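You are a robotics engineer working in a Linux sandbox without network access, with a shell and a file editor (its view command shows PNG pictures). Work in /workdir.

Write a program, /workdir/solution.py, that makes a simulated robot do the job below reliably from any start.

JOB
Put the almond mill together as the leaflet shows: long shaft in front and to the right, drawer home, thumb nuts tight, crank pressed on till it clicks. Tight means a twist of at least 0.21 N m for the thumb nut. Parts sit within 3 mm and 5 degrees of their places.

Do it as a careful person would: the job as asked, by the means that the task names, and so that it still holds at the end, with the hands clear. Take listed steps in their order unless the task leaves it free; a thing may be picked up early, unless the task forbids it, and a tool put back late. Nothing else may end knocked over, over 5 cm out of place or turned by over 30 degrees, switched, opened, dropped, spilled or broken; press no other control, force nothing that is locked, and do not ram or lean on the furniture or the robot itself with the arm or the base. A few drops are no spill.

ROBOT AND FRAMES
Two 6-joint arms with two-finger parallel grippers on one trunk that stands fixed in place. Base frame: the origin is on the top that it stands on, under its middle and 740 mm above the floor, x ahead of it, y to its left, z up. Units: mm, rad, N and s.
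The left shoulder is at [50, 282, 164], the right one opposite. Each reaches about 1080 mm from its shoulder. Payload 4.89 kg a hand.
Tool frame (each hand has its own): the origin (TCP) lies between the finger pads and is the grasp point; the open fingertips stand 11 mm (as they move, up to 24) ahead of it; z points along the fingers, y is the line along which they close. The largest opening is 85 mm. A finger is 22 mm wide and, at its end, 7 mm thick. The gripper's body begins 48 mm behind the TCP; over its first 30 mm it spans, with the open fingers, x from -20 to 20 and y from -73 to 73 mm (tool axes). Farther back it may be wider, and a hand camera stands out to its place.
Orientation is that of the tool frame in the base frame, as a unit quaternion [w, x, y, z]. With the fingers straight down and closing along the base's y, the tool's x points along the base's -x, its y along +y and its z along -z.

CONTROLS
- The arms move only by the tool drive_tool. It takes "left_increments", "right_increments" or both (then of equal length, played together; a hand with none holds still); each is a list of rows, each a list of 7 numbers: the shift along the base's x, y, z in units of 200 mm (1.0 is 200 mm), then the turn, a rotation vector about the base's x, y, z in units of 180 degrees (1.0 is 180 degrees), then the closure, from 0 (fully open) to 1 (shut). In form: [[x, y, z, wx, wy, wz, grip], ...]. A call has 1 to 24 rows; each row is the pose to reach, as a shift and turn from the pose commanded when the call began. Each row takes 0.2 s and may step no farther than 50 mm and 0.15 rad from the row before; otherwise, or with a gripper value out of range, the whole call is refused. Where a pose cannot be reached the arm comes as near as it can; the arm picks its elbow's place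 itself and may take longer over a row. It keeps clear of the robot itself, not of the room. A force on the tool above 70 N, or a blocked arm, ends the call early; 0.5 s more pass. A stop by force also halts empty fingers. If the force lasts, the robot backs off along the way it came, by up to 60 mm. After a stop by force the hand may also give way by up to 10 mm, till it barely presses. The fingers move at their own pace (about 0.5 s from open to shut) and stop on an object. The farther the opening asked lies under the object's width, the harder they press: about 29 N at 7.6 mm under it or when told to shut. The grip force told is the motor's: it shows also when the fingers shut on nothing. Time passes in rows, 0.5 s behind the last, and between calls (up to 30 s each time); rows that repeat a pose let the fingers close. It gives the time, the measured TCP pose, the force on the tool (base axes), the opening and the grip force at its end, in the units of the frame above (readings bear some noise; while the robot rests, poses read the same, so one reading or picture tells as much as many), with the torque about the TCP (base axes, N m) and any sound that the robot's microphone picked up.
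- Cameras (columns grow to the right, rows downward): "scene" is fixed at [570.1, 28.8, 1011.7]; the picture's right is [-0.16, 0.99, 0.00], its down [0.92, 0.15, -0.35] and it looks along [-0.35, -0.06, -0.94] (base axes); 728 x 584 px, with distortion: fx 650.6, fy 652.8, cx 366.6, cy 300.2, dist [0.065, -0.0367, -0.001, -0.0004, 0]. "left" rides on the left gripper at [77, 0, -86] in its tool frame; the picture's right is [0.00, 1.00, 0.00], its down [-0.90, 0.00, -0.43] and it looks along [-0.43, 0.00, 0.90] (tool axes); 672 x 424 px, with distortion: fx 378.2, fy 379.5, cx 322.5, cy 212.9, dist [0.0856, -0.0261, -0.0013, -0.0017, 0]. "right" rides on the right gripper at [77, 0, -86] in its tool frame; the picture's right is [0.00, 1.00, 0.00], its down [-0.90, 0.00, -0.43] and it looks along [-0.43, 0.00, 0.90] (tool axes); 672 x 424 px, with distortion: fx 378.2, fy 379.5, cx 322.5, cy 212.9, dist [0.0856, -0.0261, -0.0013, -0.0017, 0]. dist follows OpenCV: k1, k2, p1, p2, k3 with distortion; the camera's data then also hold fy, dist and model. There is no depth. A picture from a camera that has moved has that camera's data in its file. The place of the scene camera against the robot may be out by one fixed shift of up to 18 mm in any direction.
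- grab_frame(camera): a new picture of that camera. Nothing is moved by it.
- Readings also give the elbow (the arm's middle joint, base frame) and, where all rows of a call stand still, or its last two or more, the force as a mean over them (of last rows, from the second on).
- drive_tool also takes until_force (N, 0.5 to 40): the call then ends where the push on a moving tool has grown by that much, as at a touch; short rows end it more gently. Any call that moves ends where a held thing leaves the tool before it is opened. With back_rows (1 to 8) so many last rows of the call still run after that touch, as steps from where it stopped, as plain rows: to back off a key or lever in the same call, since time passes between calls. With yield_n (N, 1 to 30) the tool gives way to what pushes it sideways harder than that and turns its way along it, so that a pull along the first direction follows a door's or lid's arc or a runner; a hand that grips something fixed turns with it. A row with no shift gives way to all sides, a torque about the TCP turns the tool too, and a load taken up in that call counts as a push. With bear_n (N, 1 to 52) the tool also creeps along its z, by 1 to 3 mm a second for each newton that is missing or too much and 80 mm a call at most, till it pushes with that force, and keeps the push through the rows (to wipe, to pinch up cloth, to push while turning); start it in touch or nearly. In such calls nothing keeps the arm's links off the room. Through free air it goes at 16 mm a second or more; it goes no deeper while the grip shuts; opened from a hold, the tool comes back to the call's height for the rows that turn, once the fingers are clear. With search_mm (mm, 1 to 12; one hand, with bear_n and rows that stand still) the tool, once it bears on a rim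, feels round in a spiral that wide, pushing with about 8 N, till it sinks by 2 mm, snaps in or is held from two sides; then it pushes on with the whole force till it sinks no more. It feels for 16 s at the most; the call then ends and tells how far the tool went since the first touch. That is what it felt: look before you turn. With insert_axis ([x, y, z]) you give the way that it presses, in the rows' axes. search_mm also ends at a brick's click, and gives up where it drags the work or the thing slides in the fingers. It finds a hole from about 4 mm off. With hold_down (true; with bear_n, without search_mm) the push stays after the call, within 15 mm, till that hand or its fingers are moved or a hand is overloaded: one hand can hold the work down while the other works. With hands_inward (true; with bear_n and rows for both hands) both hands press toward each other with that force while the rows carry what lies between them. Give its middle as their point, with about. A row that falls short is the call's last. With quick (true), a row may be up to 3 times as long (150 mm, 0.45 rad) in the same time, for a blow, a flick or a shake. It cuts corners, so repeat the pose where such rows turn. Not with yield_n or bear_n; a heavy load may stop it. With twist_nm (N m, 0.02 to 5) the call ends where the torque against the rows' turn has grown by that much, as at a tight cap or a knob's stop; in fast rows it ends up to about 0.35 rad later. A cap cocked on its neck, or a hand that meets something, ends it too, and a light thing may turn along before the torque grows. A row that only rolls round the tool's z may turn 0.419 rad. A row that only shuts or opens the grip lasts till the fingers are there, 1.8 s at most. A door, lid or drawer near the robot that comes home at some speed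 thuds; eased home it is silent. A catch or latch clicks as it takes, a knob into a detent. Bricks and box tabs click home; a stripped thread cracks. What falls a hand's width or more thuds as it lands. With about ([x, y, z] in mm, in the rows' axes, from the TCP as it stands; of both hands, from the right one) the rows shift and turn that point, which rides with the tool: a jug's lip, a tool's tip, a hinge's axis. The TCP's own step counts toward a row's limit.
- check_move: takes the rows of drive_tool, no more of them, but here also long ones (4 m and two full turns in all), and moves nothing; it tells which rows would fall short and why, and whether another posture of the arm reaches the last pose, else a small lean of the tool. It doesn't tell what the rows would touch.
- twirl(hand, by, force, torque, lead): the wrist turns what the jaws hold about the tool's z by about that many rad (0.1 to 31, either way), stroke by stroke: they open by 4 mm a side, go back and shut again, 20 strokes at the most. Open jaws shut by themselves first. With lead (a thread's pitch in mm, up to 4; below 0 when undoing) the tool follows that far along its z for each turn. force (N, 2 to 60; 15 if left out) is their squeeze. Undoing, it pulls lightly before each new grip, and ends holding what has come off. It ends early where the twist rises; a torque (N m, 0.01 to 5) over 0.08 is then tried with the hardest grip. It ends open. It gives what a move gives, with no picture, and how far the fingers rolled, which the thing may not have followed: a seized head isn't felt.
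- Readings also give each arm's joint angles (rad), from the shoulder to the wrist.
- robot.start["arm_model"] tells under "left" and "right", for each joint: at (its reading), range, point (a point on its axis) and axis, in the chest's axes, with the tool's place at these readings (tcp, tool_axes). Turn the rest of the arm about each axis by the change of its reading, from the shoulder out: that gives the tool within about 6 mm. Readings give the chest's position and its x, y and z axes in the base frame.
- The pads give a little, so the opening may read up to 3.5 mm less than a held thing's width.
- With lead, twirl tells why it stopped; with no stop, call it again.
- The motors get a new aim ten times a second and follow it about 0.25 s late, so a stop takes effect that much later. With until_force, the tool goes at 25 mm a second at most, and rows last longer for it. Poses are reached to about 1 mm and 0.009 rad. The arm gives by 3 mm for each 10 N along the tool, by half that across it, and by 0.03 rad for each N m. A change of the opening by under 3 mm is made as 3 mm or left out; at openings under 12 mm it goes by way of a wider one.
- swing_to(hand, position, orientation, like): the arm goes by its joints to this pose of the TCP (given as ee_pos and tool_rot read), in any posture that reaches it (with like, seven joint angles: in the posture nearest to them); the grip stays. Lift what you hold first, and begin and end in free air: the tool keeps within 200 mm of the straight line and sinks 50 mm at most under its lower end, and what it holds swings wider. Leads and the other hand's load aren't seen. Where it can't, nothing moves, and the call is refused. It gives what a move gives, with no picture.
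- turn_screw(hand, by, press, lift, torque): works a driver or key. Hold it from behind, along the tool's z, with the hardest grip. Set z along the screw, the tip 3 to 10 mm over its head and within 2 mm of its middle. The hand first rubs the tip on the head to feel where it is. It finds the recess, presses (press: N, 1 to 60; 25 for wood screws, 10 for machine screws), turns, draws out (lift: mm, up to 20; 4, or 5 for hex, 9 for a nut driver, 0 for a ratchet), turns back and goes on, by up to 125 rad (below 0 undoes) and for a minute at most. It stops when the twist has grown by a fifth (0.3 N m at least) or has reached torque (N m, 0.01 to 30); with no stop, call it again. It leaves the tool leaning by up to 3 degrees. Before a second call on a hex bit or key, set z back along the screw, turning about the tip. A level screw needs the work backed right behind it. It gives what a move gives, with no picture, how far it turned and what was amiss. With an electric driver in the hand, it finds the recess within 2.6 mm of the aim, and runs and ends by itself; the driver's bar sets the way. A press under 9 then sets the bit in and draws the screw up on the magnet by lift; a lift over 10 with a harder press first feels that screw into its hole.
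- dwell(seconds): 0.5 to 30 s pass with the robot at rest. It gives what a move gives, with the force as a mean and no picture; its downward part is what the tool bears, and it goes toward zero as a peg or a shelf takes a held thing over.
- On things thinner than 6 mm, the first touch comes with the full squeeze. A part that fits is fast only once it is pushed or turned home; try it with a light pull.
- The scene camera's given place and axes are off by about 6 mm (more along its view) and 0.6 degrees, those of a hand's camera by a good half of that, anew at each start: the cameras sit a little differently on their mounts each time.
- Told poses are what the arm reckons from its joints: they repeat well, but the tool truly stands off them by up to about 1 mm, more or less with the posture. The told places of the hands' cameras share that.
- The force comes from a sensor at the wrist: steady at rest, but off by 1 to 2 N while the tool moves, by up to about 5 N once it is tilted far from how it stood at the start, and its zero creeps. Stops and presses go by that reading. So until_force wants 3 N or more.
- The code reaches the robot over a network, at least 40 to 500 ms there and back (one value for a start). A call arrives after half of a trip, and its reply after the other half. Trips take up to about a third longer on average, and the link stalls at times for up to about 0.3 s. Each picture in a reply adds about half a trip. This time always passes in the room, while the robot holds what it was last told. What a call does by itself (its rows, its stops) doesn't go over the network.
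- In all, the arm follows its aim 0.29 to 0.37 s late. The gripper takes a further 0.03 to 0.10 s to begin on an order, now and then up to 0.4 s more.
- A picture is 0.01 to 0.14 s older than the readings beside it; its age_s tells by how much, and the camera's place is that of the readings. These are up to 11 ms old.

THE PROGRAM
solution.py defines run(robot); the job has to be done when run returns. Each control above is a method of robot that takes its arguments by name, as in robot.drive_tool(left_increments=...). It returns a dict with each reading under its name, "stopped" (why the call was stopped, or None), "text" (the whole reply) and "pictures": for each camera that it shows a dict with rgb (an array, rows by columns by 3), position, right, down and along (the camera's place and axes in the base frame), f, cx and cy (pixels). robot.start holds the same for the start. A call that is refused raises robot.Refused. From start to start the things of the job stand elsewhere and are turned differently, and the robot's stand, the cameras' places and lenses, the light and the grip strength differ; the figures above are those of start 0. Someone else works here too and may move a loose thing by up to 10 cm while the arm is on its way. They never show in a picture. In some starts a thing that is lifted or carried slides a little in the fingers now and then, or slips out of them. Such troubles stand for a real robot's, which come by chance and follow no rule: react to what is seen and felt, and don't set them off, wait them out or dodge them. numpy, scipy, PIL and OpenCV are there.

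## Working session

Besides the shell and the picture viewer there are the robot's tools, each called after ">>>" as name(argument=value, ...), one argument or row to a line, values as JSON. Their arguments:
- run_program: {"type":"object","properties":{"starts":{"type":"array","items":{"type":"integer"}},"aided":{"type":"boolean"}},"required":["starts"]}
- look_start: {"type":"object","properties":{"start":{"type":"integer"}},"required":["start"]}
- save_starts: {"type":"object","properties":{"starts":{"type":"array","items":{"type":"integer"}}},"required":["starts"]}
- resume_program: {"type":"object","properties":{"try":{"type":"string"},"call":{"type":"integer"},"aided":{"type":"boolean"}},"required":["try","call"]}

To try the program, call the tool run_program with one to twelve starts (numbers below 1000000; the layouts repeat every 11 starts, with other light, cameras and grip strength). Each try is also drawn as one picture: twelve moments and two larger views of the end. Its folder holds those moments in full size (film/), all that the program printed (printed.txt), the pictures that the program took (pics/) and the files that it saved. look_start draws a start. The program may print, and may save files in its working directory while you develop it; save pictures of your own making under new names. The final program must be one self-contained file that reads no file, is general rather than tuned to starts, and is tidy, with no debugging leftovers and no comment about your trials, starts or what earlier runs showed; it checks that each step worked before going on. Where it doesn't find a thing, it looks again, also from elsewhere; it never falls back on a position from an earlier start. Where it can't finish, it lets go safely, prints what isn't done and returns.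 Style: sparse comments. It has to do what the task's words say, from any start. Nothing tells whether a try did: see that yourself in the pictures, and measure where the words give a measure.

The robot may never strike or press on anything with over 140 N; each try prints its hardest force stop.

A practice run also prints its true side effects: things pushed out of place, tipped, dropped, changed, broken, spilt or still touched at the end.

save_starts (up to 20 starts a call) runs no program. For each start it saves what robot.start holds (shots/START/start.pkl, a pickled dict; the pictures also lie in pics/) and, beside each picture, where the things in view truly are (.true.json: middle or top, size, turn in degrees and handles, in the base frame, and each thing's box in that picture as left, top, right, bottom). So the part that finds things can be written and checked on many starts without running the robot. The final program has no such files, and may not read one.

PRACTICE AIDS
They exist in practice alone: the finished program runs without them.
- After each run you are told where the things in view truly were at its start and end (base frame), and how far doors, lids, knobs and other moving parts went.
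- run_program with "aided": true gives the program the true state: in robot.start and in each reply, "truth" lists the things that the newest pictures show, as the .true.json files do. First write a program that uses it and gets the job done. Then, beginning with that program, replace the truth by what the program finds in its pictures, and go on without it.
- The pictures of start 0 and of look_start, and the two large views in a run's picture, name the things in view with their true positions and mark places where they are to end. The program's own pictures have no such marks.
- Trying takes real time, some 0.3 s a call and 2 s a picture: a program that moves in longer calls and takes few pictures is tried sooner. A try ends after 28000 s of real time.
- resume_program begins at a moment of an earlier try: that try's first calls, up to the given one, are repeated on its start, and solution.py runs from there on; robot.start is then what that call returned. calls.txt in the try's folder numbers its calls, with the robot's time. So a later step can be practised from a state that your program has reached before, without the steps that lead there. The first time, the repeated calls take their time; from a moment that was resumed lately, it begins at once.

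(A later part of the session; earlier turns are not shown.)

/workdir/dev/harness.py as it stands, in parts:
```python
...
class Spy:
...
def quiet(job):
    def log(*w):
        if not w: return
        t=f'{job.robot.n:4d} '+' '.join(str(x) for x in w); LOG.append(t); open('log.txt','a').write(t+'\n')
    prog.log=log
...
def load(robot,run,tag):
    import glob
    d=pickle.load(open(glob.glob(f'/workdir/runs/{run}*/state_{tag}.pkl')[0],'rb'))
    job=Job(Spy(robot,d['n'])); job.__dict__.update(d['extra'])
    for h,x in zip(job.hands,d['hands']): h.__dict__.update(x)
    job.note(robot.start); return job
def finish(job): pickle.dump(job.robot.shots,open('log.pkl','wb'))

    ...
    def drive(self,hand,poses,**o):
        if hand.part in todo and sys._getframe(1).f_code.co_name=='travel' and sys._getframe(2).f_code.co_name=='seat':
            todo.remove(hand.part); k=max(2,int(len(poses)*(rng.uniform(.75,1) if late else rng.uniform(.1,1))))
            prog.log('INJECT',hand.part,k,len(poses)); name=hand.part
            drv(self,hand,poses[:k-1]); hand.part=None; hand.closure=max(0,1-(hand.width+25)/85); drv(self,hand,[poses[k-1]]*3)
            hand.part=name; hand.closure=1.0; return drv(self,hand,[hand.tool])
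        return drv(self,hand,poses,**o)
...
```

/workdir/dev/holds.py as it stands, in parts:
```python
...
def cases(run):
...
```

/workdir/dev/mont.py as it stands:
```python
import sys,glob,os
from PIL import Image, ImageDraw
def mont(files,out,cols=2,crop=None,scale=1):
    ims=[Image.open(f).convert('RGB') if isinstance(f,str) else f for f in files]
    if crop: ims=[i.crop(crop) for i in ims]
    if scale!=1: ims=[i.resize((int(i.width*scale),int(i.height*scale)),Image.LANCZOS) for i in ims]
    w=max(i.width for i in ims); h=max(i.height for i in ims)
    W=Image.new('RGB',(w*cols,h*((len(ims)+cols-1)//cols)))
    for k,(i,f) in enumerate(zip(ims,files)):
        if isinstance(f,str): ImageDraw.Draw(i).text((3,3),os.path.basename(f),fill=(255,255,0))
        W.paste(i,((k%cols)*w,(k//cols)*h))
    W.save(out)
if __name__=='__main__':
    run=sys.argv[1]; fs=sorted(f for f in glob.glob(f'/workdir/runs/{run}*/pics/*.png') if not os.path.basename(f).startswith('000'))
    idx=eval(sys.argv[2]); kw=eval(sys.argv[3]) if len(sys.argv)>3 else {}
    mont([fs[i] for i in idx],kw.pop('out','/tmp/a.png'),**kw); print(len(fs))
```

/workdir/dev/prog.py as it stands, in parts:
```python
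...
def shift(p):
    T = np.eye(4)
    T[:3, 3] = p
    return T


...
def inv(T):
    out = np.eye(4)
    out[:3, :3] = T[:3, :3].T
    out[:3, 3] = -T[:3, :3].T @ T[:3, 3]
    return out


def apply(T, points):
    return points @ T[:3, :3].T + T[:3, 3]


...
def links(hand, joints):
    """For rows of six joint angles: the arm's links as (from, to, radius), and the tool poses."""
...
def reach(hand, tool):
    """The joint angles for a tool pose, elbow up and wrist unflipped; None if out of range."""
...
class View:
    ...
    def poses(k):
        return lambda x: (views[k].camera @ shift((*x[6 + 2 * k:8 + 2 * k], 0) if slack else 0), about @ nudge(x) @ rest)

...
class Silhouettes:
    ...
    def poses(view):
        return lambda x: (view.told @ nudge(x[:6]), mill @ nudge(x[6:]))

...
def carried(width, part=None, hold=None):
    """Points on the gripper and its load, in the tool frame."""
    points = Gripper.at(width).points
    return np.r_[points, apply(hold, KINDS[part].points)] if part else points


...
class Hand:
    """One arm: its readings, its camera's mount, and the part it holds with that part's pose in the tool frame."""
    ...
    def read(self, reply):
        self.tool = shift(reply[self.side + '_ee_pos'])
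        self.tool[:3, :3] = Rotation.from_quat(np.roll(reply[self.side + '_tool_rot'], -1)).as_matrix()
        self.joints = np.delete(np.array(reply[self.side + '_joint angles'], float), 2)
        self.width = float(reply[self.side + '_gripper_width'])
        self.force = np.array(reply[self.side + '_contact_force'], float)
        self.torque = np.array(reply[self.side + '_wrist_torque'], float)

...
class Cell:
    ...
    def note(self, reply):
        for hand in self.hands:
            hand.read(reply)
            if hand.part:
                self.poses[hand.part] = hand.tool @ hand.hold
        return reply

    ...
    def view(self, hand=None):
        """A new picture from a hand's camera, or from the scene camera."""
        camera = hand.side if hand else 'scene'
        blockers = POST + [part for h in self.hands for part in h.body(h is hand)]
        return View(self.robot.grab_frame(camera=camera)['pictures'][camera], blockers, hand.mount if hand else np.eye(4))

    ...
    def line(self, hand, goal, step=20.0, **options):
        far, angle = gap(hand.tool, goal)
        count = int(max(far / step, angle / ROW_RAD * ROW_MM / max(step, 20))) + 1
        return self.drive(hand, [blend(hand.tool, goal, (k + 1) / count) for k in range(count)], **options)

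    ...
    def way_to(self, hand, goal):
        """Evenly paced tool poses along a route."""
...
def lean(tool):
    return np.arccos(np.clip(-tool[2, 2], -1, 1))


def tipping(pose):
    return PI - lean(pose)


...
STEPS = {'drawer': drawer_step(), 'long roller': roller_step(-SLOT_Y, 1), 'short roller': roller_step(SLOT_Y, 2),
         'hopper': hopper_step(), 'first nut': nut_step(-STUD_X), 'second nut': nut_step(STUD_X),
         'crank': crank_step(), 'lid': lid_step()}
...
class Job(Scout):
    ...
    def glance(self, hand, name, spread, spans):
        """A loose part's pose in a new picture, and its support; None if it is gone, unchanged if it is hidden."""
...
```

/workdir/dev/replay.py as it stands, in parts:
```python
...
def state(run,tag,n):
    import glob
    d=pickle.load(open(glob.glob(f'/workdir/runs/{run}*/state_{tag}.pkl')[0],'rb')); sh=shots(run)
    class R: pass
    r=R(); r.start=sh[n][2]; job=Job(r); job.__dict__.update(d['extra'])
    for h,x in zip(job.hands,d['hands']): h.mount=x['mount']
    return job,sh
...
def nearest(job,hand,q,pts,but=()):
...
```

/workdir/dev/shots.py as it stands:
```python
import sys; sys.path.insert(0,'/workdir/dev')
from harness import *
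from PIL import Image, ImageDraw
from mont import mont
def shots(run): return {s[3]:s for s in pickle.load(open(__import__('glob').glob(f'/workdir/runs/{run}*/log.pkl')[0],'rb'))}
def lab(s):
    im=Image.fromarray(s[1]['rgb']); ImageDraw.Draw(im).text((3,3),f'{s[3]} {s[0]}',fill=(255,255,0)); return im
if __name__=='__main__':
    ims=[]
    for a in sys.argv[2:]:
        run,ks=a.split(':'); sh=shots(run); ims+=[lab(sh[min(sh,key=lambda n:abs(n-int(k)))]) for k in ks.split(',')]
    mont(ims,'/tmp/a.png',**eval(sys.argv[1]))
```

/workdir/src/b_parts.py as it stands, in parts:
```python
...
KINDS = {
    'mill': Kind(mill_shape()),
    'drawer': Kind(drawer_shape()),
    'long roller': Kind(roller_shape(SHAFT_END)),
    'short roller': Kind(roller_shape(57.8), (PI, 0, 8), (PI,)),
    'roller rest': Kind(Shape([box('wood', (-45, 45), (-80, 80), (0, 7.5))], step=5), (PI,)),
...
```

View /tmp/a.png

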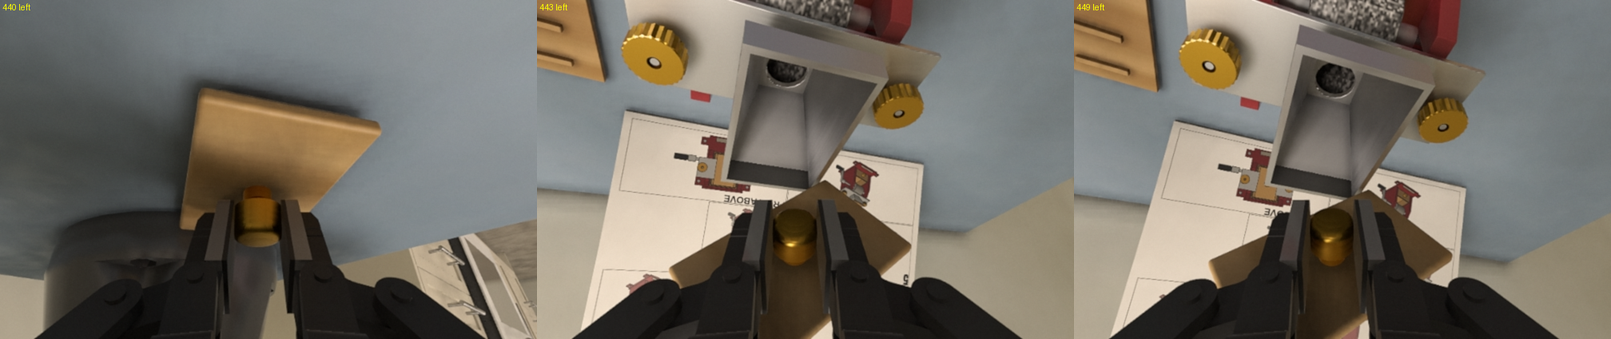

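```bash
cd /workdir && cat > /tmp/t.py <<'EOF'
import sys; sys.path.insert(0,'/workdir/dev')
from holds import *
for d in sorted(glob.glob('/workdir/runs/033_start*'))+['/026_start30']:
    run=d.split('/')[-1]; out=[]
    for c in cases(run):
        if c['name'] not in('lid','hopper','drawer','first nut'): continue
        job,sh=state(run,c['tag'],c['g'][1]); job.note(sh[c['g'][1]][2]); h=next(h for h in job.hands if h.side==c['side'])
        hold=inv(h.tool)@job.poses[c['name']]; q0=reach(h.side,shift(20*Z)@h.tool); job.note(sh[c['h'][0]][2]); q1=h.joints
        T=links(h.side,np.linspace(q0,q1,30))[1]
        out.append(f"{c['name']} lean {np.degrees(lean(T[0])):.0f} tilt {max(np.degrees(tipping(t@hold)) for t in T):.0f} roll {np.degrees(q1[5]-q0[5]):.0f}")
    print(run,' | '.join(out))
EOF
OMP_NUM_THREADS=1 timeout 560 python3 /tmp/t.py
```

```text
033_start34 hopper lean 0 tilt 1 roll -89 | first nut lean 0 tilt 0 roll 79 | lid lean 15 tilt 3 roll -75
033_start35 drawer lean 0 tilt 0 roll -1 | hopper lean 0 tilt 0 roll -109 | first nut lean 0 tilt 1 roll -287 | lid lean 30 tilt 44 roll -237
033_start36 drawer lean 0 tilt 0 roll 16 | first nut lean 15 tilt 15 roll -181 | lid lean 15 tilt 1 roll -40
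033_start37 drawer lean 0 tilt 0 roll -27 | hopper lean 10 tilt 4 roll -110 | first nut lean 0 tilt 1 roll -275 | lid lean 30 tilt 21 roll -148
033_start38 drawer lean 0 tilt 0 roll -50 | lid lean 15 tilt 6 roll -103
033_start39 drawer lean 0 tilt 0 roll -10 | hopper lean 0 tilt 0 roll -178 | first nut lean 0 tilt 0 roll -266 | lid lean 30 tilt 0 roll 8
033_start40 drawer lean 10 tilt 1 roll -27 | hopper lean 0 tilt 0 roll -181 | first nut lean 0 tilt 1 roll -265 | lid lean 30 tilt 0 roll -5
033_start41 drawer lean 0 tilt 0 roll -3 | hopper lean 0 tilt 1 roll -133 | first nut lean 15 tilt 25 roll -264
033_start42 drawer lean 10 tilt 0 roll 1 | hopper lean 0 tilt 0 roll -119 | first nut lean 15 tilt 0 roll -6 | lid lean 30 tilt 1 roll -27
033_start43 drawer lean 0 tilt 0 roll -23 | hopper lean 0 tilt 1 roll -204 | first nut lean 15 tilt 2 roll -65 | lid lean 30 tilt 3 roll 48
033_start44 hopper lean 10 tilt 0 roll 17 | first nut lean 0 tilt 0 roll 133
026_start30 drawer lean 0 tilt 0 roll -3 | hopper lean 0 tilt 0 roll -134 | first nut lean 0 tilt 1 roll -270 | lid lean 30 tilt 7 roll -80
```

```bash
cd /workdir && cat > solution.py <<'EOF'
import sys; sys.path.insert(0,'/workdir/dev')
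from harness import *
from replay import nearest
def run(robot):
    job=load(robot,'033_start42','crank'); job.robot.n=389; quiet(job); h=job.hands[0]; h.closure=1.0
    pose,s=job.glance(h,'lid',(4,4,.4,1e-4,1e-4,.1),(14,9,5,3,2,2))
    h.part,h.hold,h.span,h.support='lid',inv(h.tool)@pose,h.width,s
    job.line(h,shift(20*Z)@h.tool,8); st=STEPS['lid']
    import pickle
    sh=pickle.load(open('/workdir/runs/033_start42/log.pkl','rb')); r=[x for x in sh if x[3]==392][0][2]
    g=Hand('left'); g.read(r)
    way=job.way_to(h,g.tool); pts=carried(h.width,'lid',h.hold)
    for k in range(0,len(way),2):
        job.drive(h,way[k:k+2]); job.view(h)
        print(k,h.tool[:3,3],h.force,h.width,nearest(job,h,h.joints,apply(h.hold,KINDS['lid'].points),('lid',))[:2])
    finish(job)
EOF
```

```text
(no output)
```

>>> resume_program(
  try="033_start42",
  call=389,
)

```text
start 42: the program ran to its end; ended at 760 s after 18 calls; force stops 0; side effects: am lid is still touched; picture: runs/034_start42/film.png
truly, at the start (base frame, mm): flour drawer middle [48.0, 173.0, 21.0], turned -93.0 degrees; short shaft roller middle [310.0, -240.0, 30.0], turned -7.0 degrees; long shaft roller middle [224.0, -251.0, 30.0], turned 8.0 degrees; mill hopper middle [297.0, 191.0, 28.0], turned 61.0 degrees; hopper lid middle [124.0, 294.0, 17.0], turned 168.0 degrees; thumb nut middle [130.0, -172.0, 9.0], turned 19.0 degrees; thumb nut middle [186.0, -133.0, 9.0], turned -78.0 degrees; mill crank middle [84.0, -274.0, 9.0], turned -4.0 degrees; leaflet middle [499.0, 14.0, 133.0], turned -87.0 degrees; roller rest middle [269.0, -234.0, 7.0], turned -98.0 degrees
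truly, at the end (base frame, mm): flour drawer middle [205.0, 10.0, 29.0], turned -90.0 degrees; short shaft roller middle [237.0, 10.0, 98.0], turned 0.0 degrees; long shaft roller middle [192.0, -13.0, 98.0], turned 180.0 degrees; mill hopper middle [216.0, 9.0, 153.0], turned -90.0 degrees; hopper lid middle [215.0, 7.0, 211.0], turned 95.0 degrees; thumb nut middle [215.0, 78.0, 137.0], turned 24.0 degrees; thumb nut middle [215.0, -58.0, 137.0], turned 169.0 degrees; mill crank middle [193.0, -110.0, 68.0], turned 0.0 degrees; leaflet middle [499.0, 14.0, 133.0], turned -87.0 degrees; roller rest middle [269.0, -234.0, 7.0], turned -98.0 degrees; gun barrel middle [280.0, -580.0, 45.0], turned -90.0 degrees; round nozzle middle [175.0, -524.0, 22.0], turned -90.0 degrees; nozzle block middle [175.0, -560.0, 11.0], turned -90.0 degrees; star nozzle middle [175.0, -596.0, 22.0], turned -90.0 degrees
0 [131.7 288.8  93.6] [ 2.  -0.5 -0.1] 19.7 [(-4.4, 'tool', 'own0'), (1.6, 'tool', 'own1')]
2 [156.5 275.9 119.2] [ 0.7 -0.2 -1.2] 19.7 [(28.7, 'tool', 'own1'), (31.0, 'tool', 'own0')]
4 [188.4 244.5 152.8] [ 1.2  0.6 -1.6] 19.7 [(74.6, 'tool', 'own2'), (82.2, 'tool', 'own1')]
6 [214.1 200.4 182. ] [ 2.  0. -2.] 19.7 [(64.5, 'tool[46. 39. 16.]', 'first nut'), (65.1, 'tool[46. 39. 16.]', 'hopper')]
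8 [230.1 146.3 205.1] [ 1.1  0.2 -1.6] 19.7 [(30.1, 'tool[46. 39. 16.]', 'first nut'), (36.0, 'tool[46. 39. 16.]', 'mill')]
10 [231.7  83.2 223.9] [ 1.9 -0.4 -1.9] 19.7 [(13.6, 'tool[46. 39. 16.]', 'hopper'), (36.4, 'tool[37. 11. 28.]', 'first nut')]
12 [218.2  13.8 237.8] [ 1.7  0.2 -0.7] 19.7 [(14.3, 'tool[ 9. 44. 44.]', 'hopper'), (53.5, 'tool[-7.  7. 53.]', 'first nut')]
14 [213.6   0.9 238.5] [ 1.4  0.  -1.8] 19.7 [(14.8, 'tool[ 25. -45.  35.]', 'hopper'), (59.7, 'tool[34. -5. 30.]', 'second nut')]
```

```bash
cd /workdir && cp dev/solution_safe.py solution.py; python3 dev/shots.py "dict(cols=4,scale=0.55)" 034_start42:390,393,395,397,399,401,403,407
```

```text
(no output)
```

View /tmp/a.png

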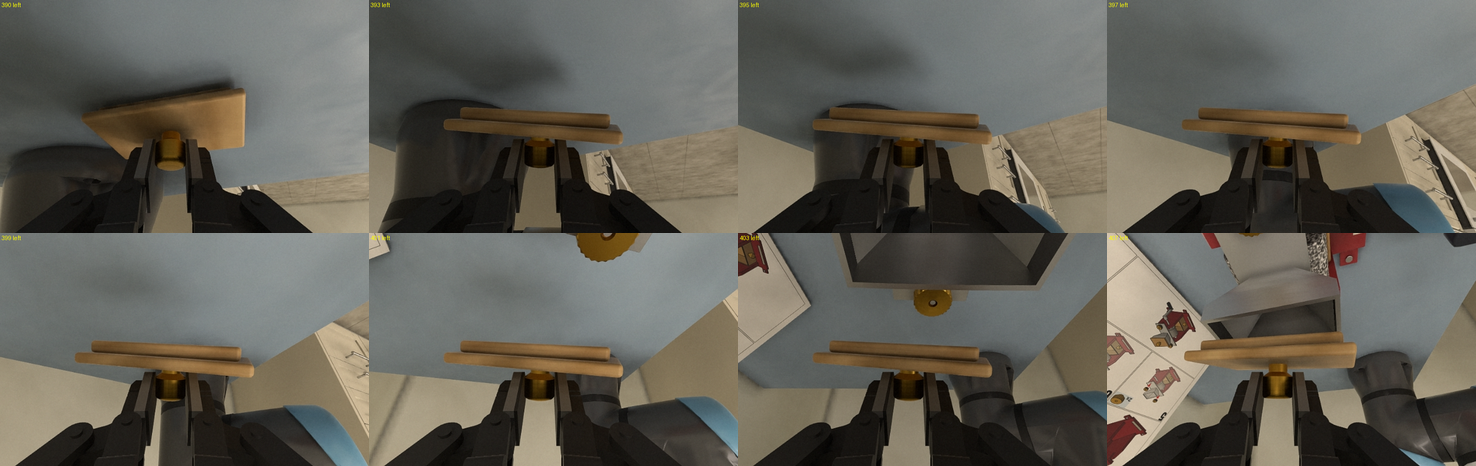

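```bash
cd /workdir && ls && wc -l src/*.py && cat src/e_motion.py
```

```text
dev
pics
runs
shots
solution.py
src
start0
  255 src/a_geometry.py
  110 src/b_parts.py
  137 src/c_arm.py
  360 src/d_vision.py
  241 src/e_motion.py
  258 src/f_plan.py
  150 src/g_look.py
  350 src/h_job.py
 1861 total
# ---------------------------------------------------------------- moving

ROOM = np.array([[-280.0, -760.0, -2.5], [570.0, 760.0, 1500.0]])
KERBS = [(Shape([box('unseen', (-300, 600), (s * 520, s * 800), (0, 140)),
                 box('unseen', (130, 600), (s * 440, s * 800), (0, 60)),
                 box('unseen', (330, 600), (s * 440, s * 800), (0, 290))]), np.eye(4)) for s in (-1, 1)]
LEVERS = np.array([500.0, 500.0, 420.0, 260.0, 260.0, 100.0])
MARGIN, ARM_MARGIN, HUB = 14.0, 22.0, 69.0
ROW_MM, ROW_RAD, ROWS = 40.0, 0.12, 24
GUARDED = 'the arm keeps clear of the robot'


class NoWay(Failed):
    """The arm cannot get there."""


class Lost(Failed):
    """A part is nowhere to be seen."""


def between(a, b, step):
    return np.linspace(a, b, int(np.abs(b - a) @ LEVERS / step) + 2)


def carried(width, part=None, hold=None):
    """Points on the gripper and its load, in the tool frame."""
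    points = Gripper.at(width).points
    return np.r_[points, apply(hold, KINDS[part].points)] if part else points


class Space:
    """What one arm has to keep clear of: the room, the things, itself and the idle arm."""

    def __init__(self, side, things, idle_joints):
        self.side = side
        self.idle, tools = links(next(s for s in INWARD if s != side), idle_joints)
        self.things = things + POST + KERBS + [(Gripper.at(OPEN).whole, tools[0])]

    def clearance(self, joints, points, more=()):
        """For each row of joint angles, how near the arm and these points of the tool come to anything.

        The links are known less well than the tool, so their distances count for less.
        """
        arm, tools = links(self.side, joints)
        balls, radii = link_balls(arm[3:])
        tips = points @ tools[:, :3, :3].transpose(0, 2, 1) + tools[:, None, :3, 3]
        spots, sizes = np.concatenate([balls, tips], 1), np.r_[radii, np.zeros(len(points))]
        limit = np.minimum(np.minimum(spots - ROOM[0], ROOM[1] - spots).min(2), sizes + 3 * MARGIN)
        room = nearness(spots, [*self.things, *more], limit)
        upper, flange, tool = (part.min(1) for part in np.split(room - sizes, [len(link_balls(arm[3:8])[1]), len(radii)], 1))
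        wrist, wrist_radii = link_balls(arm[6:])
        arms = [(link_distance(link, balls) - radii).min(1) for link in self.idle]
        arms += [(link_distance(link, wrist) - wrist_radii).min(1) - 11 for link in arm[:3]]
        arms += [link_distance(link, tips[:, ::4]).min(1) for link in arm[:6]]
        arms += [link_distance(link, tips[:, ::4]).min(1) - 8 for link in self.idle]
        arms += [norm(tips - hub[:, None], axis=2).min(1) - HUB for hub, _, _ in arm[2:4]]
        return np.min([np.maximum(upper - 18, upper / 3 - 3), flange - 6, tool, np.min(arms, 0) - ARM_MARGIN], axis=0)

    def room(self, tools, points, more=()):
        """The least clearance over these tool poses; -inf where one is out of reach or the wrist would wind round."""
        joints = [reach(self.side, tool) for tool in tools]
        if any(q is None for q in joints) or np.abs(np.diff(joints, axis=0)).max(initial=0) > 2:
            return -np.inf
        return self.clearance(np.array(joints), points, more).min()


class Hand:
    """One arm: its readings, its camera's mount, and the part it holds with that part's pose in the tool frame."""

    def __init__(self, side):
        self.side, self.closure, self.mount = side, 0.0, np.eye(4)
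        self.part = self.hold = self.span = self.support = None

    def read(self, reply):
        self.tool = shift(reply[self.side + '_ee_pos'])
        self.tool[:3, :3] = Rotation.from_quat(np.roll(reply[self.side + '_tool_rot'], -1)).as_matrix()
        self.joints = np.delete(np.array(reply[self.side + '_joint angles'], float), 2)
        self.width = float(reply[self.side + '_gripper_width'])
        self.force = np.array(reply[self.side + '_contact_force'], float)
        self.torque = np.array(reply[self.side + '_wrist_torque'], float)

    def mirrored(self, point):
        """A point given for the left side, on this hand's side."""
        return np.array(point, float) * (1, -INWARD[self.side], 1)

    def rows(self, poses):
        """The argument that takes the tool through these poses."""
        moves = [np.r_[(pose - self.tool)[:3, 3] / 200, rotvec(pose @ inv(self.tool)) / PI, self.closure] for pose in poses]
        return {self.side + '_increments': np.array(moves).tolist()}

    def parked(self, park):
        return shift(self.mirrored(park)) @ DOWN

    def body(self, own_view=False):
        gripper = Gripper.at(self.width)
        return [(arm_shape(self.side, self.joints), np.eye(4)), (gripper.fingers if own_view else gripper.whole, self.tool)]


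class Cell:
    """The robot among the things it knows of."""

    def __init__(self, robot):
        self.robot, self.poses, self.done = robot, {}, []
        self.hands = [Hand(side) for side in INWARD]
        self.unseen = [(Shape([box('unseen', (250, 700), (-350, 350), (0, 270))]), np.eye(4))]
        self.tried, self.retreat, self.origin = [], None, None
        self.note(robot.start)

    def note(self, reply):
        for hand in self.hands:
            hand.read(reply)
            if hand.part:
                self.poses[hand.part] = hand.tool @ hand.hold
        return reply

    def other(self, hand):
        return self.hands[hand is self.hands[0]]

    def things(self, *but):
        return [(KINDS[name].shape, pose) for name, pose in self.poses.items() if name not in but]

    def space(self, hand, *but):
        return Space(hand.side, self.things(hand.part, *but) + self.unseen, self.other(hand).joints)

    def view(self, hand=None):
        """A new picture from a hand's camera, or from the scene camera."""
        camera = hand.side if hand else 'scene'
        blockers = POST + [part for h in self.hands for part in h.body(h is hand)]
        return View(self.robot.grab_frame(camera=camera)['pictures'][camera], blockers, hand.mount if hand else np.eye(4))

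    def drive(self, hand, poses, **options):
        """Takes the tool through these poses; returns why it was stopped, or None."""
        for first in range(0, len(poses), ROWS):
            try:
                self.reply = self.note(self.robot.drive_tool(**hand.rows(poses[first:first + ROWS]), **options))
            except self.robot.Refused as refusal:
                raise Failed(f'a move was refused: {refusal}') from refusal
            if hand.part and (hand.width < 0.5 * hand.span or 'left the tool' in str(self.reply['stopped'])):
                name, hand.part = hand.part, None
                raise Failed(f'the {name} slipped out of the hand')
            if self.reply['stopped']:
                return self.reply['stopped']
            if 'out of reach' in self.reply['text']:
                return GUARDED
        return None

    def line(self, hand, goal, step=20.0, **options):
        far, angle = gap(hand.tool, goal)
        count = int(max(far / step, angle / ROW_RAD * ROW_MM / max(step, 20))) + 1
        return self.drive(hand, [blend(hand.tool, goal, (k + 1) / count) for k in range(count)], **options)

    def grip(self, hand, width):
        hand.closure = float(np.clip(1 - width / OPEN, 0, 1))
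        self.drive(hand, [hand.tool])

    def route(self, hand, goal):
        """Joint angles through which the arm gets to the goal's with room to spare: two trees grow till they meet."""
        space, points = self.space(hand), carried(hand.width, hand.part, hand.hold)
        ends = np.array([hand.joints, goal])
        at_ends, end_tools = space.clearance(ends, points), links(hand.side, ends)[1]
        if space.clearance(goal, carried(hand.width))[0] < -1:
            raise NoWay(f'the {hand.side} hand has no room there')

        def free(joints, margin):
            away = norm(links(hand.side, joints)[1][:, None, :3, 3] - end_tools[:, :3, 3], axis=2)
            need = np.minimum((at_ends - 1 + 0.05 * np.maximum(away - 25, 0)).min(1), margin)
            return space.clearance(joints, points) >= need

        def targets(count):
            yield goal
            for height, tool in product(range(30, 240, 30), end_tools):
                yield reach(hand.side, shift(height * Z) @ tool)
            rng = np.random.default_rng(count)
            for scatter in np.linspace(60, 300, count):
                tool = tool_at(hand.side, ends[0] + np.clip(rng.uniform(-0.3, 1.3), 0, 1) * (goal - ends[0]))
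                offset = scatter * rng.uniform(0.2, 1) * (0.6 * rng.normal(size=3) + 0.5 * Z)
                yield reach(hand.side, shift(offset) @ tool @ turn(rng.normal(size=3) * scatter / 1000))

        def grow(paths, target, margin):
            path = min(paths, key=lambda p: norm((p[-1] - target) * LEVERS))
            way = between(path[-1], target, 12)
            blocked = np.flatnonzero(~free(way, margin))
            if not len(blocked):
                paths.append(path + [target])
                return paths[-1]
            if blocked[0] > 3:
                paths.append(path + [way[blocked[0] - 3]])
            return None

        def shortened(path, margin):
            corners = [path[0]]
            while len(path) > 1:
                k = next(k for k in range(len(path) - 1, 0, -1) if k == 1 or free(between(path[0], path[k], 12), margin).all())
                path = path[k:]
                corners.append(path[0])
            return corners

        for margin, count in ((MARGIN, 50), (0.7 * MARGIN, 60), (0.4 * MARGIN, 200)):
            trees = [[[end]] for end in ends]
            for target in targets(count):
                there, back = (grow(tree, target, margin) for tree in trees) if target is not None else (None, None)
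                if there and back:
                    log(*(('route', margin) if margin < MARGIN else ()))
                    return shortened(there + back[-2::-1], margin)
        raise NoWay(f'the {hand.side} arm has no free way')

    def step_clear(self, hand):
        """Takes the roomiest short step that the arm's own guard allows."""
        space, points = self.space(hand), carried(hand.width, hand.part, hand.hold)
        ways = unit(np.array([way for way in product((-1, 0, 1), repeat=3) if any(way)]))
        steps = [[shift(far * way) @ hand.tool for far in (8, 16, 32)] for way in ways]
        for room, step in sorted(((space.room(step, points), step) for step in steps), key=lambda s: -s[0]):
            if room > 0 and 'fall short' not in self.robot.check_move(**hand.rows(step))['text']:
                log('step clear', (step[-1] - hand.tool)[:3, 3], room)
                self.drive(hand, step)
                return

    def way_to(self, hand, goal):
        """Evenly paced tool poses along a route."""
        joints = reach(hand.side, goal)
        if joints is None:
            raise NoWay(f'the {hand.side} arm cannot reach that far')
        corners, poses = self.route(hand, joints), []
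        for a, b in zip(corners, corners[1:]):
            tools = links(hand.side, between(a, b, 3))[1]
            effort = np.cumsum([0] + [np.max(np.divide(gap(A, B), (ROW_MM, ROW_RAD))) for A, B in zip(tools, tools[1:])])
            paces = np.r_[0.4, np.ones(int(effort[-1])), 0.4]
            poses += [tools[k] for k in np.searchsorted(effort, np.cumsum(paces) / paces.sum() * effort[-1] - 1e-9)]
        first, last = hand.tool[:3, 3] - tool_at(hand.side, corners[0])[:3, 3], goal[:3, 3] - poses[-1][:3, 3]
        return [shift(offset) @ pose for offset, pose in zip(np.linspace(first, last, len(poses)), poses)]

    def travel(self, hand, goal):
        for _ in range(3):
            stopped = self.drive(hand, self.way_to(hand, goal))
            if stopped != GUARDED:
                break
            self.step_clear(hand)
        if stopped or gap(hand.tool, goal)[0] > 8:
            raise Failed(f'the {hand.side} arm was held up: {stopped}')
```

```bash
cd /workdir && cat src/h_job.py
```

```text
# ---------------------------------------------------------------- the job

TRIES, TIGHT, SWING, STROKES, NUT_OPENING = 12, 0.25, 0.95, 50, 35.0


class Job(Scout):

    def open_at(self, hand, tool, width):
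        """Goes to a pose with the narrower of the two openings, and then sets the new one."""
        if width < hand.width - 3:
            self.grip(hand, width)
        self.travel(hand, tool)
        if width > hand.width + 2:
            self.grip(hand, width)

    def release(self, hand, play):
        hand.part = None
        self.grip(hand, min(hand.width + 2 * play, OPEN))
        self.line(hand, hand.tool @ shift(-BACK_OFF * Z), 10)

    def touch(self, hand, tool, step, force):
        """Goes to a pose unless something is felt first; returns how far short the tool stopped."""
        way = unit(tool[:3, 3] - hand.tool[:3, 3])
        self.line(hand, tool, step, until_force=force)
        return (tool - hand.tool)[:3, 3] @ way

    def glance(self, hand, name, spread, spans):
        """A loose part's pose in a new picture, and its support; None if it is gone, unchanged if it is hidden."""
        shape, view, things = KINDS[name].shape, self.view(hand), self.things(name)
        pose, support = fit(shape, self.poses[name], [view], things, spread, spans)
        log('glance', name, round(hand.width, 1), (pose - self.poses[name])[:3, 3], round(np.degrees(gap(pose, self.poses[name])[1]), 1), round(support, 2))
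        if not view.shows(shape, self.poses[name], things):
            return self.poses[name], SURE
        return pose if support > SURE else None, support

    def pick(self, name, move):
        """Takes hold of a part; gives False if it does not lie quite where the move was planned for."""
        hand, grasp, planned = move.crew.hand, move.grasp, self.poses[name]
        self.tried.append((hand, planned, planned @ grasp.tool))
        self.park(move.crew.idle, move.crew.park)
        self.open_at(hand, backed(planned @ grasp.tool)[-1], grasp.width + SPREAD)
        pose, _ = self.glance(hand, name, (10, 10, 1, 1e-4, 1e-4, 0.2), (9, 5, 3, 2))
        if pose is None:
            raise Failed(f'the {name} is not where it was')
        self.poses[name], tool = pose, pose @ grasp.tool
        if gap(tool, planned @ grasp.tool)[0] > 6 or gap(pose, planned)[1] > 0.1:
            self.tried.pop()
            return False
        self.line(hand, backed(tool)[-1])
        self.retreat = hand, hand.tool
        if self.touch(hand, tool, 4, 8) > 2 or gap(hand.tool, tool)[0] > 3:
            raise Failed(f'the hand did not get round the {name}')
        self.grip(hand, 0)
        held, hand.support = self.glance(hand, name, (4, 4, 0.4, 1e-4, 1e-4, 0.1), (14, 9, 5, 3, 2, 2))
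        if abs(hand.width - grasp.width) > min(4, grasp.width / 2) or held is None or gap(held, pose)[0] > 5:
            if hand.width > 1:
                self.grip(hand, hand.width + SPREAD)
            raise Failed(f'the fingers missed the {name}')
        hand.part, hand.hold, hand.span = name, inv(hand.tool) @ held, hand.width
        self.origin, self.retreat = held, None
        self.line(hand, shift(LIFT * Z) @ hand.tool, 8)
        return True

    def check_hold(self, hand, view):
        """Follows the held part if it has slid or swung in the fingers."""
        name, pinch = hand.part, hand.tool @ shift((fingertip(hand.width) - 6) * Z)
        pose, support = follow(KINDS[name].shape, self.poses[name], pinch, view, self.things(name), hand.support)
        log('  held', (inv(pinch) @ pose @ inv(self.poses[name]) @ pinch)[:3, 3], np.degrees(rotvec(inv(pinch) @ pose @ inv(self.poses[name]) @ pinch)), round(hand.support, 2), round(support, 2))
        moved = gap(pose, self.poses[name])
        if support > 0.3 and np.any(np.greater(moved, (0.5, 0.008))):
            self.poses[name], hand.hold = pose, inv(hand.tool) @ pose
        if support < max(0.3, 0.55 * hand.support) or moved[1] > 0.4:
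            raise Failed(f'the {name} does not sit right in the fingers')
        hand.support = support

    def set_down(self, hand, spot):
        name, tool = hand.part, spot @ inv(hand.hold)
        self.travel(hand, shift(2 * LIFT * Z) @ tool)
        self.touch(hand, shift(-4 * Z) @ tool, 2, 5)
        self.release(hand, SPREAD / 2)
        self.poses[name] = spot

    def put_back(self, hand):
        """Sets the held part down where it came from, or else on any free spot."""
        planner, tool = Planner(hand.part, self.poses, self.hands, []), inv(hand.hold)
        places, points = planner.places(self.origin, hand), carried(hand.width + SPREAD)
        was = [self.origin] if self.origin[2, 3] < 35 else []
        for spot in chain(was, *(planner.spots(rest, tool, places) for rest in was + [np.eye(4)])):
            if lean(spot @ tool) < PICK_LEAN and self.space(hand).room(backed(spot @ tool), points) > 0:
                try:
                    return self.set_down(hand, spot)
                except NoWay:
                    continue
        raise NoWay(f'there is no place for the {hand.part}')

    def frame_of(self, name, views):
        """The mill's frame as it follows from the thing that a part sits on, seen in these pictures."""
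        base, mill = STEPS[name].base, self.poses['mill']
        seen, support = fit(KINDS['mill'].shape, mill, views, self.things('mill'), (2, 2, 1, 0.003, 0.003, 0.006), (6, 3, 2, 2))
        log('  mill', (seen - mill)[:3, 3], round(support, 2))
        seen = seen if support > 0.3 else mill
        if base != 'mill':
            home = seen @ STEPS[base].home
            pose, support = fit(KINDS[base].shape, home, views, self.things(base), (1, 1, 0.5, 1e-4, 0.003, 0.008), (4, 3, 2, 2), seen)
            log('  base', (inv(home) @ pose)[:3, 3], np.degrees(rotvec(inv(home) @ pose)), round(support, 2))
            seen = pose @ inv(STEPS[base].home) if support > 0.3 else seen
        return seen

    def line_up(self, hand, seat):
        """Hovers the held part over its seat, judged with both in one picture; returns the mill's frame."""
        for _ in range(4):
            view = self.view(hand)
            self.check_hold(hand, view)
            mill = self.frame_of(hand.part, [view])
            tool = mill @ shift(STEPS[hand.part].hover) @ seat @ inv(hand.hold)
            settled = gap(hand.tool @ hand.hold, tool @ hand.hold)[0] < 0.8
            if self.space(hand).room([tool, mill @ seat @ inv(hand.hold)], carried(hand.width)) < -1.5:
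                raise Failed(f'the {hand.part} has slid too far in the fingers')
            self.line(hand, tool, 10)
            if settled:
                break
        return mill

    def feed(self, hand, goal, way):
        """Brings the held part to its goal by touch; returns how far short it stays."""
        tool = goal @ inv(hand.hold)
        far = gap(hand.tool, tool)[0]
        if self.touch(hand, shift(-4 * way) @ tool, max(2, far / 35), 6) < 1.5:
            self.touch(hand, shift(3 * way) @ tool, 1, 5)
        return (tool - hand.tool)[:3, 3] @ way

    def feel_round(self, hand, goal, way, force):
        """Lets a part that is caught on a rim find its way in; returns how far short it stays."""
        self.drive(hand, [hand.tool] * 2, bear_n=force, search_mm=3, insert_axis=way.tolist())
        return (goal - hand.tool @ hand.hold)[:3, 3] @ way

    def press(self, hand, way):
        """Pushes in small steps, then eases off; tells whether the part clicked home."""
        start, slack = hand.tool, hand.force
        for pushed in np.arange(1.5, 18, 1.5):
            self.drive(hand, [shift(1.5 * way) @ hand.tool])
            push, gone = (slack - hand.force) @ way, (hand.tool - start)[:3, 3] @ way
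            log('  press', pushed, round(push, 1), round(gone, 1), hand.force, hand.torque, hand.width, self.reply.get('heard'))
            clicked = any(word in str(self.reply.get('heard')) for word in ('snap', 'click'))
            if clicked or push > 35 or gone > 7:
                break
        self.drive(hand, [shift((gone - pushed) * way) @ hand.tool])
        return clicked

    def seat(self, hand, seat):
        name, step = hand.part, STEPS[hand.part]
        self.travel(hand, self.poses['mill'] @ shift(step.hover) @ seat @ inv(hand.hold))
        for _ in range(3):
            mill = self.line_up(hand, seat)
            goal, way = mill @ seat, -mill[:3, :3] @ unit(step.hover)
            self.retreat = hand, hand.tool
            short = self.feed(hand, goal, way)
            if short > 3:
                short = self.feel_round(hand, goal, way, 10)
            log('seat', name, 'short', round(short, 1), (inv(goal) @ hand.tool @ hand.hold)[:3, 3], hand.force)
            if -5 < short < step.near and (name != 'crank' or self.press(hand, way)):
                self.retreat = None
                self.release(hand, step.play)
                self.poses[name] = self.poses['mill'] @ seat
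                return
            self.back_out()
        raise Failed(f'the {name} does not go in')

    def back_out(self):
        if self.retreat:
            (hand, tool), self.retreat = self.retreat, None
            self.line(hand, tool, 5)

    def choose(self, runs, width, *but):
        """Of several runs of tool poses, the one that leaves a hand the most room."""
        crews = all_crews(self.hands, self.things(*but))
        rated = [(2 * min(crew.space.room(backed(run[0]) + run, carried(width)), AMPLE), crew, run) for crew in crews for run in runs]
        room, crew, run = max(rated, key=lambda r: r[0] - r[1].strain(r[2][0]) - gap(r[1].hand.tool, r[2][0])[0] / 200
                              - gap(r[1].hand.tool, r[2][0])[1] / 3)
        log('choose', crew.hand.side, room / 2)
        if room < 0:
            raise NoWay('no hand has room')
        self.park(crew.idle, crew.park)
        self.open_at(crew.hand, backed(run[0])[-1], width)
        self.retreat = crew.hand, crew.hand.tool
        return crew.hand, run

    def push_drawer(self):
        """Pushes the drawer home with shut fingers, by its back wall or by its knob."""
        drawer, home = self.poses['drawer'], self.poses['mill'] @ STEPS['drawer'].home
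        runs = [[at @ Grasp(np.array([0, y, z]), c, 0, 0, 12).tool for at, y in ((drawer, touch - 9), (home, touch))]
                for touch, z in ((35.6, 41.4), (-84.8, 28)) for c in both(Y)]
        hand, (start, end) = self.choose(runs, 0, 'drawer')
        if self.touch(hand, start, 4, 6) > 2:
            raise Failed('the fingers did not get to the drawer')
        self.touch(hand, shift(6 * home[:3, 1]) @ end, 1.5, 5)
        log('drawer pushed', (hand.tool - end)[:3, 3], hand.force)
        self.line(hand, shift(-5 * home[:3, 1]) @ hand.tool)
        self.line(hand, shift(BACK_OFF * Z) @ hand.tool, 10)
        self.retreat, self.poses['drawer'] = None, home
        return hand

    def rolls(self, hand, angle):
        return [hand.tool @ turn(a * Z) for a in np.linspace(0, angle, int(abs(angle) / 0.4) + 2)[1:]]

    def regrip(self, hand, start):
        """Rolls back and takes a new grip on the nut, giving way to the side force of the last one."""
        pushed = hand.force
        self.grip(hand, NUT_OPENING)
        back = self.rolls(hand, rotvec(inv(hand.tool) @ start)[2])
        self.drive(hand, back + [shift(np.clip(0.1 * (pushed - hand.force), -1, 1) * (1, 1, 0)) @ back[-1]])
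        self.grip(hand, 0)
        if abs(hand.width - NUT_WIDTH) > 4:
            self.grip(hand, NUT_OPENING)
            raise Failed('the fingers missed the nut')

    def pull_tight(self, hand):
        """Turns on in small steps, each read at rest; tells whether the twist got high enough."""
        slack, most = hand.torque, 0
        for _ in range(12):
            self.drive(hand, self.rolls(hand, 0.05))
            most = max(most, (slack - hand.torque) @ hand.tool[:3, 2])
            log('  pull', round((slack - hand.torque) @ hand.tool[:3, 2], 2), hand.force)
            if most > 1.25 * TIGHT:
                break
        return most > TIGHT

    def tighten(self, name):
        """Runs a nut down in strokes that keep the fingers clear of the hopper, then pulls it tight."""
        home = self.poses['mill'] @ STEPS[name].home
        sweeps = [[home @ nut_grasp(c).tool @ turn(a * Z) for a in (0, -SWING, SWING)] for c in both(Y)]
        hand, (tool, *_) = self.choose(sweeps, NUT_OPENING, name)
        tool = self.frame_of(name, [self.view(hand)]) @ inv(self.poses['mill']) @ tool
        self.line(hand, backed(tool)[-1])
        if self.touch(hand, tool, 4, 8) > 2:
            raise Failed(f'the hand did not get round the {name}')
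        stiff = False
        for _ in range(STROKES):
            self.regrip(hand, tool @ turn(-SWING * Z))
            if stiff and self.pull_tight(hand):
                self.grip(hand, NUT_OPENING)
                self.back_out()
                self.poses[name] = home
                return hand
            slack = hand.torque
            stiff = not stiff and (self.drive(hand, self.rolls(hand, 2 * SWING), twist_nm=TIGHT / 2) is not None
                                   or (slack - hand.torque) @ tool[:3, 2] > TIGHT / 2)
            log('  stroke', stiff, round(hand.width, 1), round((slack - hand.torque) @ tool[:3, 2], 2), hand.force, (inv(tool) @ hand.tool)[:3, 3])
        self.grip(hand, NUT_OPENING)
        raise Failed(f'the {name} does not get tight')

    def fasten(self, name):
        """What a part needs after it is let go; returns the hand that did it, if any."""
        if name == 'drawer':
            return self.push_drawer()
        return self.tighten(name) if 'nut' in name else None

    def measure(self, name, views):
        """Where a part that has been put in sits in the mill's frame, and the support for that."""
        guess, axis = inv(self.poses['mill']) @ self.poses[name], STEPS[name].axis
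        mill = fit(KINDS['mill'].shape, self.poses['mill'], views, self.things('mill'), (2, 2, 1, 0.003, 0.003, 0.006), (6, 3, 2, 2))[0]
        swings = np.arange(0, 2 * PI, PI / 12) if name == 'crank' else [0]
        spread = np.r_[3, 3, 1, 0.05 - 0.0499 * (axis if axis is not None and name != 'crank' else np.zeros(3))]
        fits = [fit(KINDS[name].shape, mill @ guess @ turn(a * X), views, self.things(name), spread, (9, 5, 3, 2, 2), mill) for a in swings]
        pose, support = max(fits, key=lambda f: f[1])
        return inv(mill) @ pose, support

    def sits_right(self, name, hand):
        """Checks a part from where the hand stands, and in doubt from other sides."""
        first = [self.view(hand)]
        for more in chain([[]], self.looks(apply(self.poses[name], KINDS[name].shape.middle), 2)):
            pose, support = self.measure(name, first + more)
            log('check', name, (pose - STEPS[name].home)[:3, 3], np.degrees(rotvec(inv(self.poses[name]) @ self.poses['mill'] @ pose)), round(support, 2))
            if support > SURE and STEPS[name].takes(pose):
                return True
            if support > SURE and len(more) > 1:
                self.poses[name] = self.poses['mill'] @ pose
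                return False
        raise Failed(f'the {name} is not in its place')

    def is_in(self, name):
        step = STEPS[name]
        return step.takes(inv(self.poses['mill']) @ self.poses[name], gap(step.seats[0], step.home)[0])

    def bring(self, name):
        """One move of a part toward its seat; returns the hand that made it."""
        move = Planner(name, self.poses, self.hands, self.tried).plan(self.poses[name])
        hand = move.crew.hand
        log('plan', name, hand.side, move.crew.park[:3, 3], 'room', round(move.room, 1), 'lean', round(np.degrees(lean(self.poses[name] @ move.grasp.tool))),
            ('spot', move.spot[:2, 3], round(np.degrees(tipping(move.spot)))) if move.seat is None else round(np.degrees(lean(move.seat @ move.grasp.tool))))
        if self.pick(name, move):
            if move.seat is None:
                self.set_down(hand, move.spot)
                self.find(name)
            else:
                self.seat(hand, move.seat)
        return hand

    def let_go(self):
        """Draws back from whatever was begun, and sets a held part down."""
        self.back_out()
        for hand in self.hands:
            if hand.part:
                self.put_back(hand)

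    def install(self, name):
        hand, unsure = self.hands[0], False
        for _ in range(TRIES):
            try:
                if unsure:
                    self.let_go()
                    self.find(name)
                    if name == 'long roller' and not self.is_in(name):
                        self.tell_rollers()
                    unsure = False
                if not self.is_in(name):
                    hand = self.bring(name)
                if self.is_in(name):
                    hand = self.fasten(name) or hand
                    if self.sits_right(name, hand):
                        self.done.append(name)
                        return
            except Lost:
                raise
            except Failed as trouble:
                print(f'Trying again: {trouble}.')
                unsure = True
        raise Failed(f'the {name} could not be put in')

    def leave(self):
        """Lets go of whatever is held and takes both hands clear."""
        for act, *details in [(self.let_go,)] + [(self.park, hand) for hand in self.hands]:
            try:
                act(*details)
            except Exception as trouble:
                print(f'While leaving: {trouble}.')


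def run(robot):
    job = Job(robot)
    try:
        job.survey()
        for name in STEPS:
            job.install(name)
    except Exception as trouble:
        log(__import__('traceback').format_exc())
        print(f'Stopped: {trouble}.')
    job.leave()
    missing = [name for name in STEPS if name not in job.done]
    print(f'Not done: {", ".join(missing)}.' if missing else 'The almond mill is together.')
```

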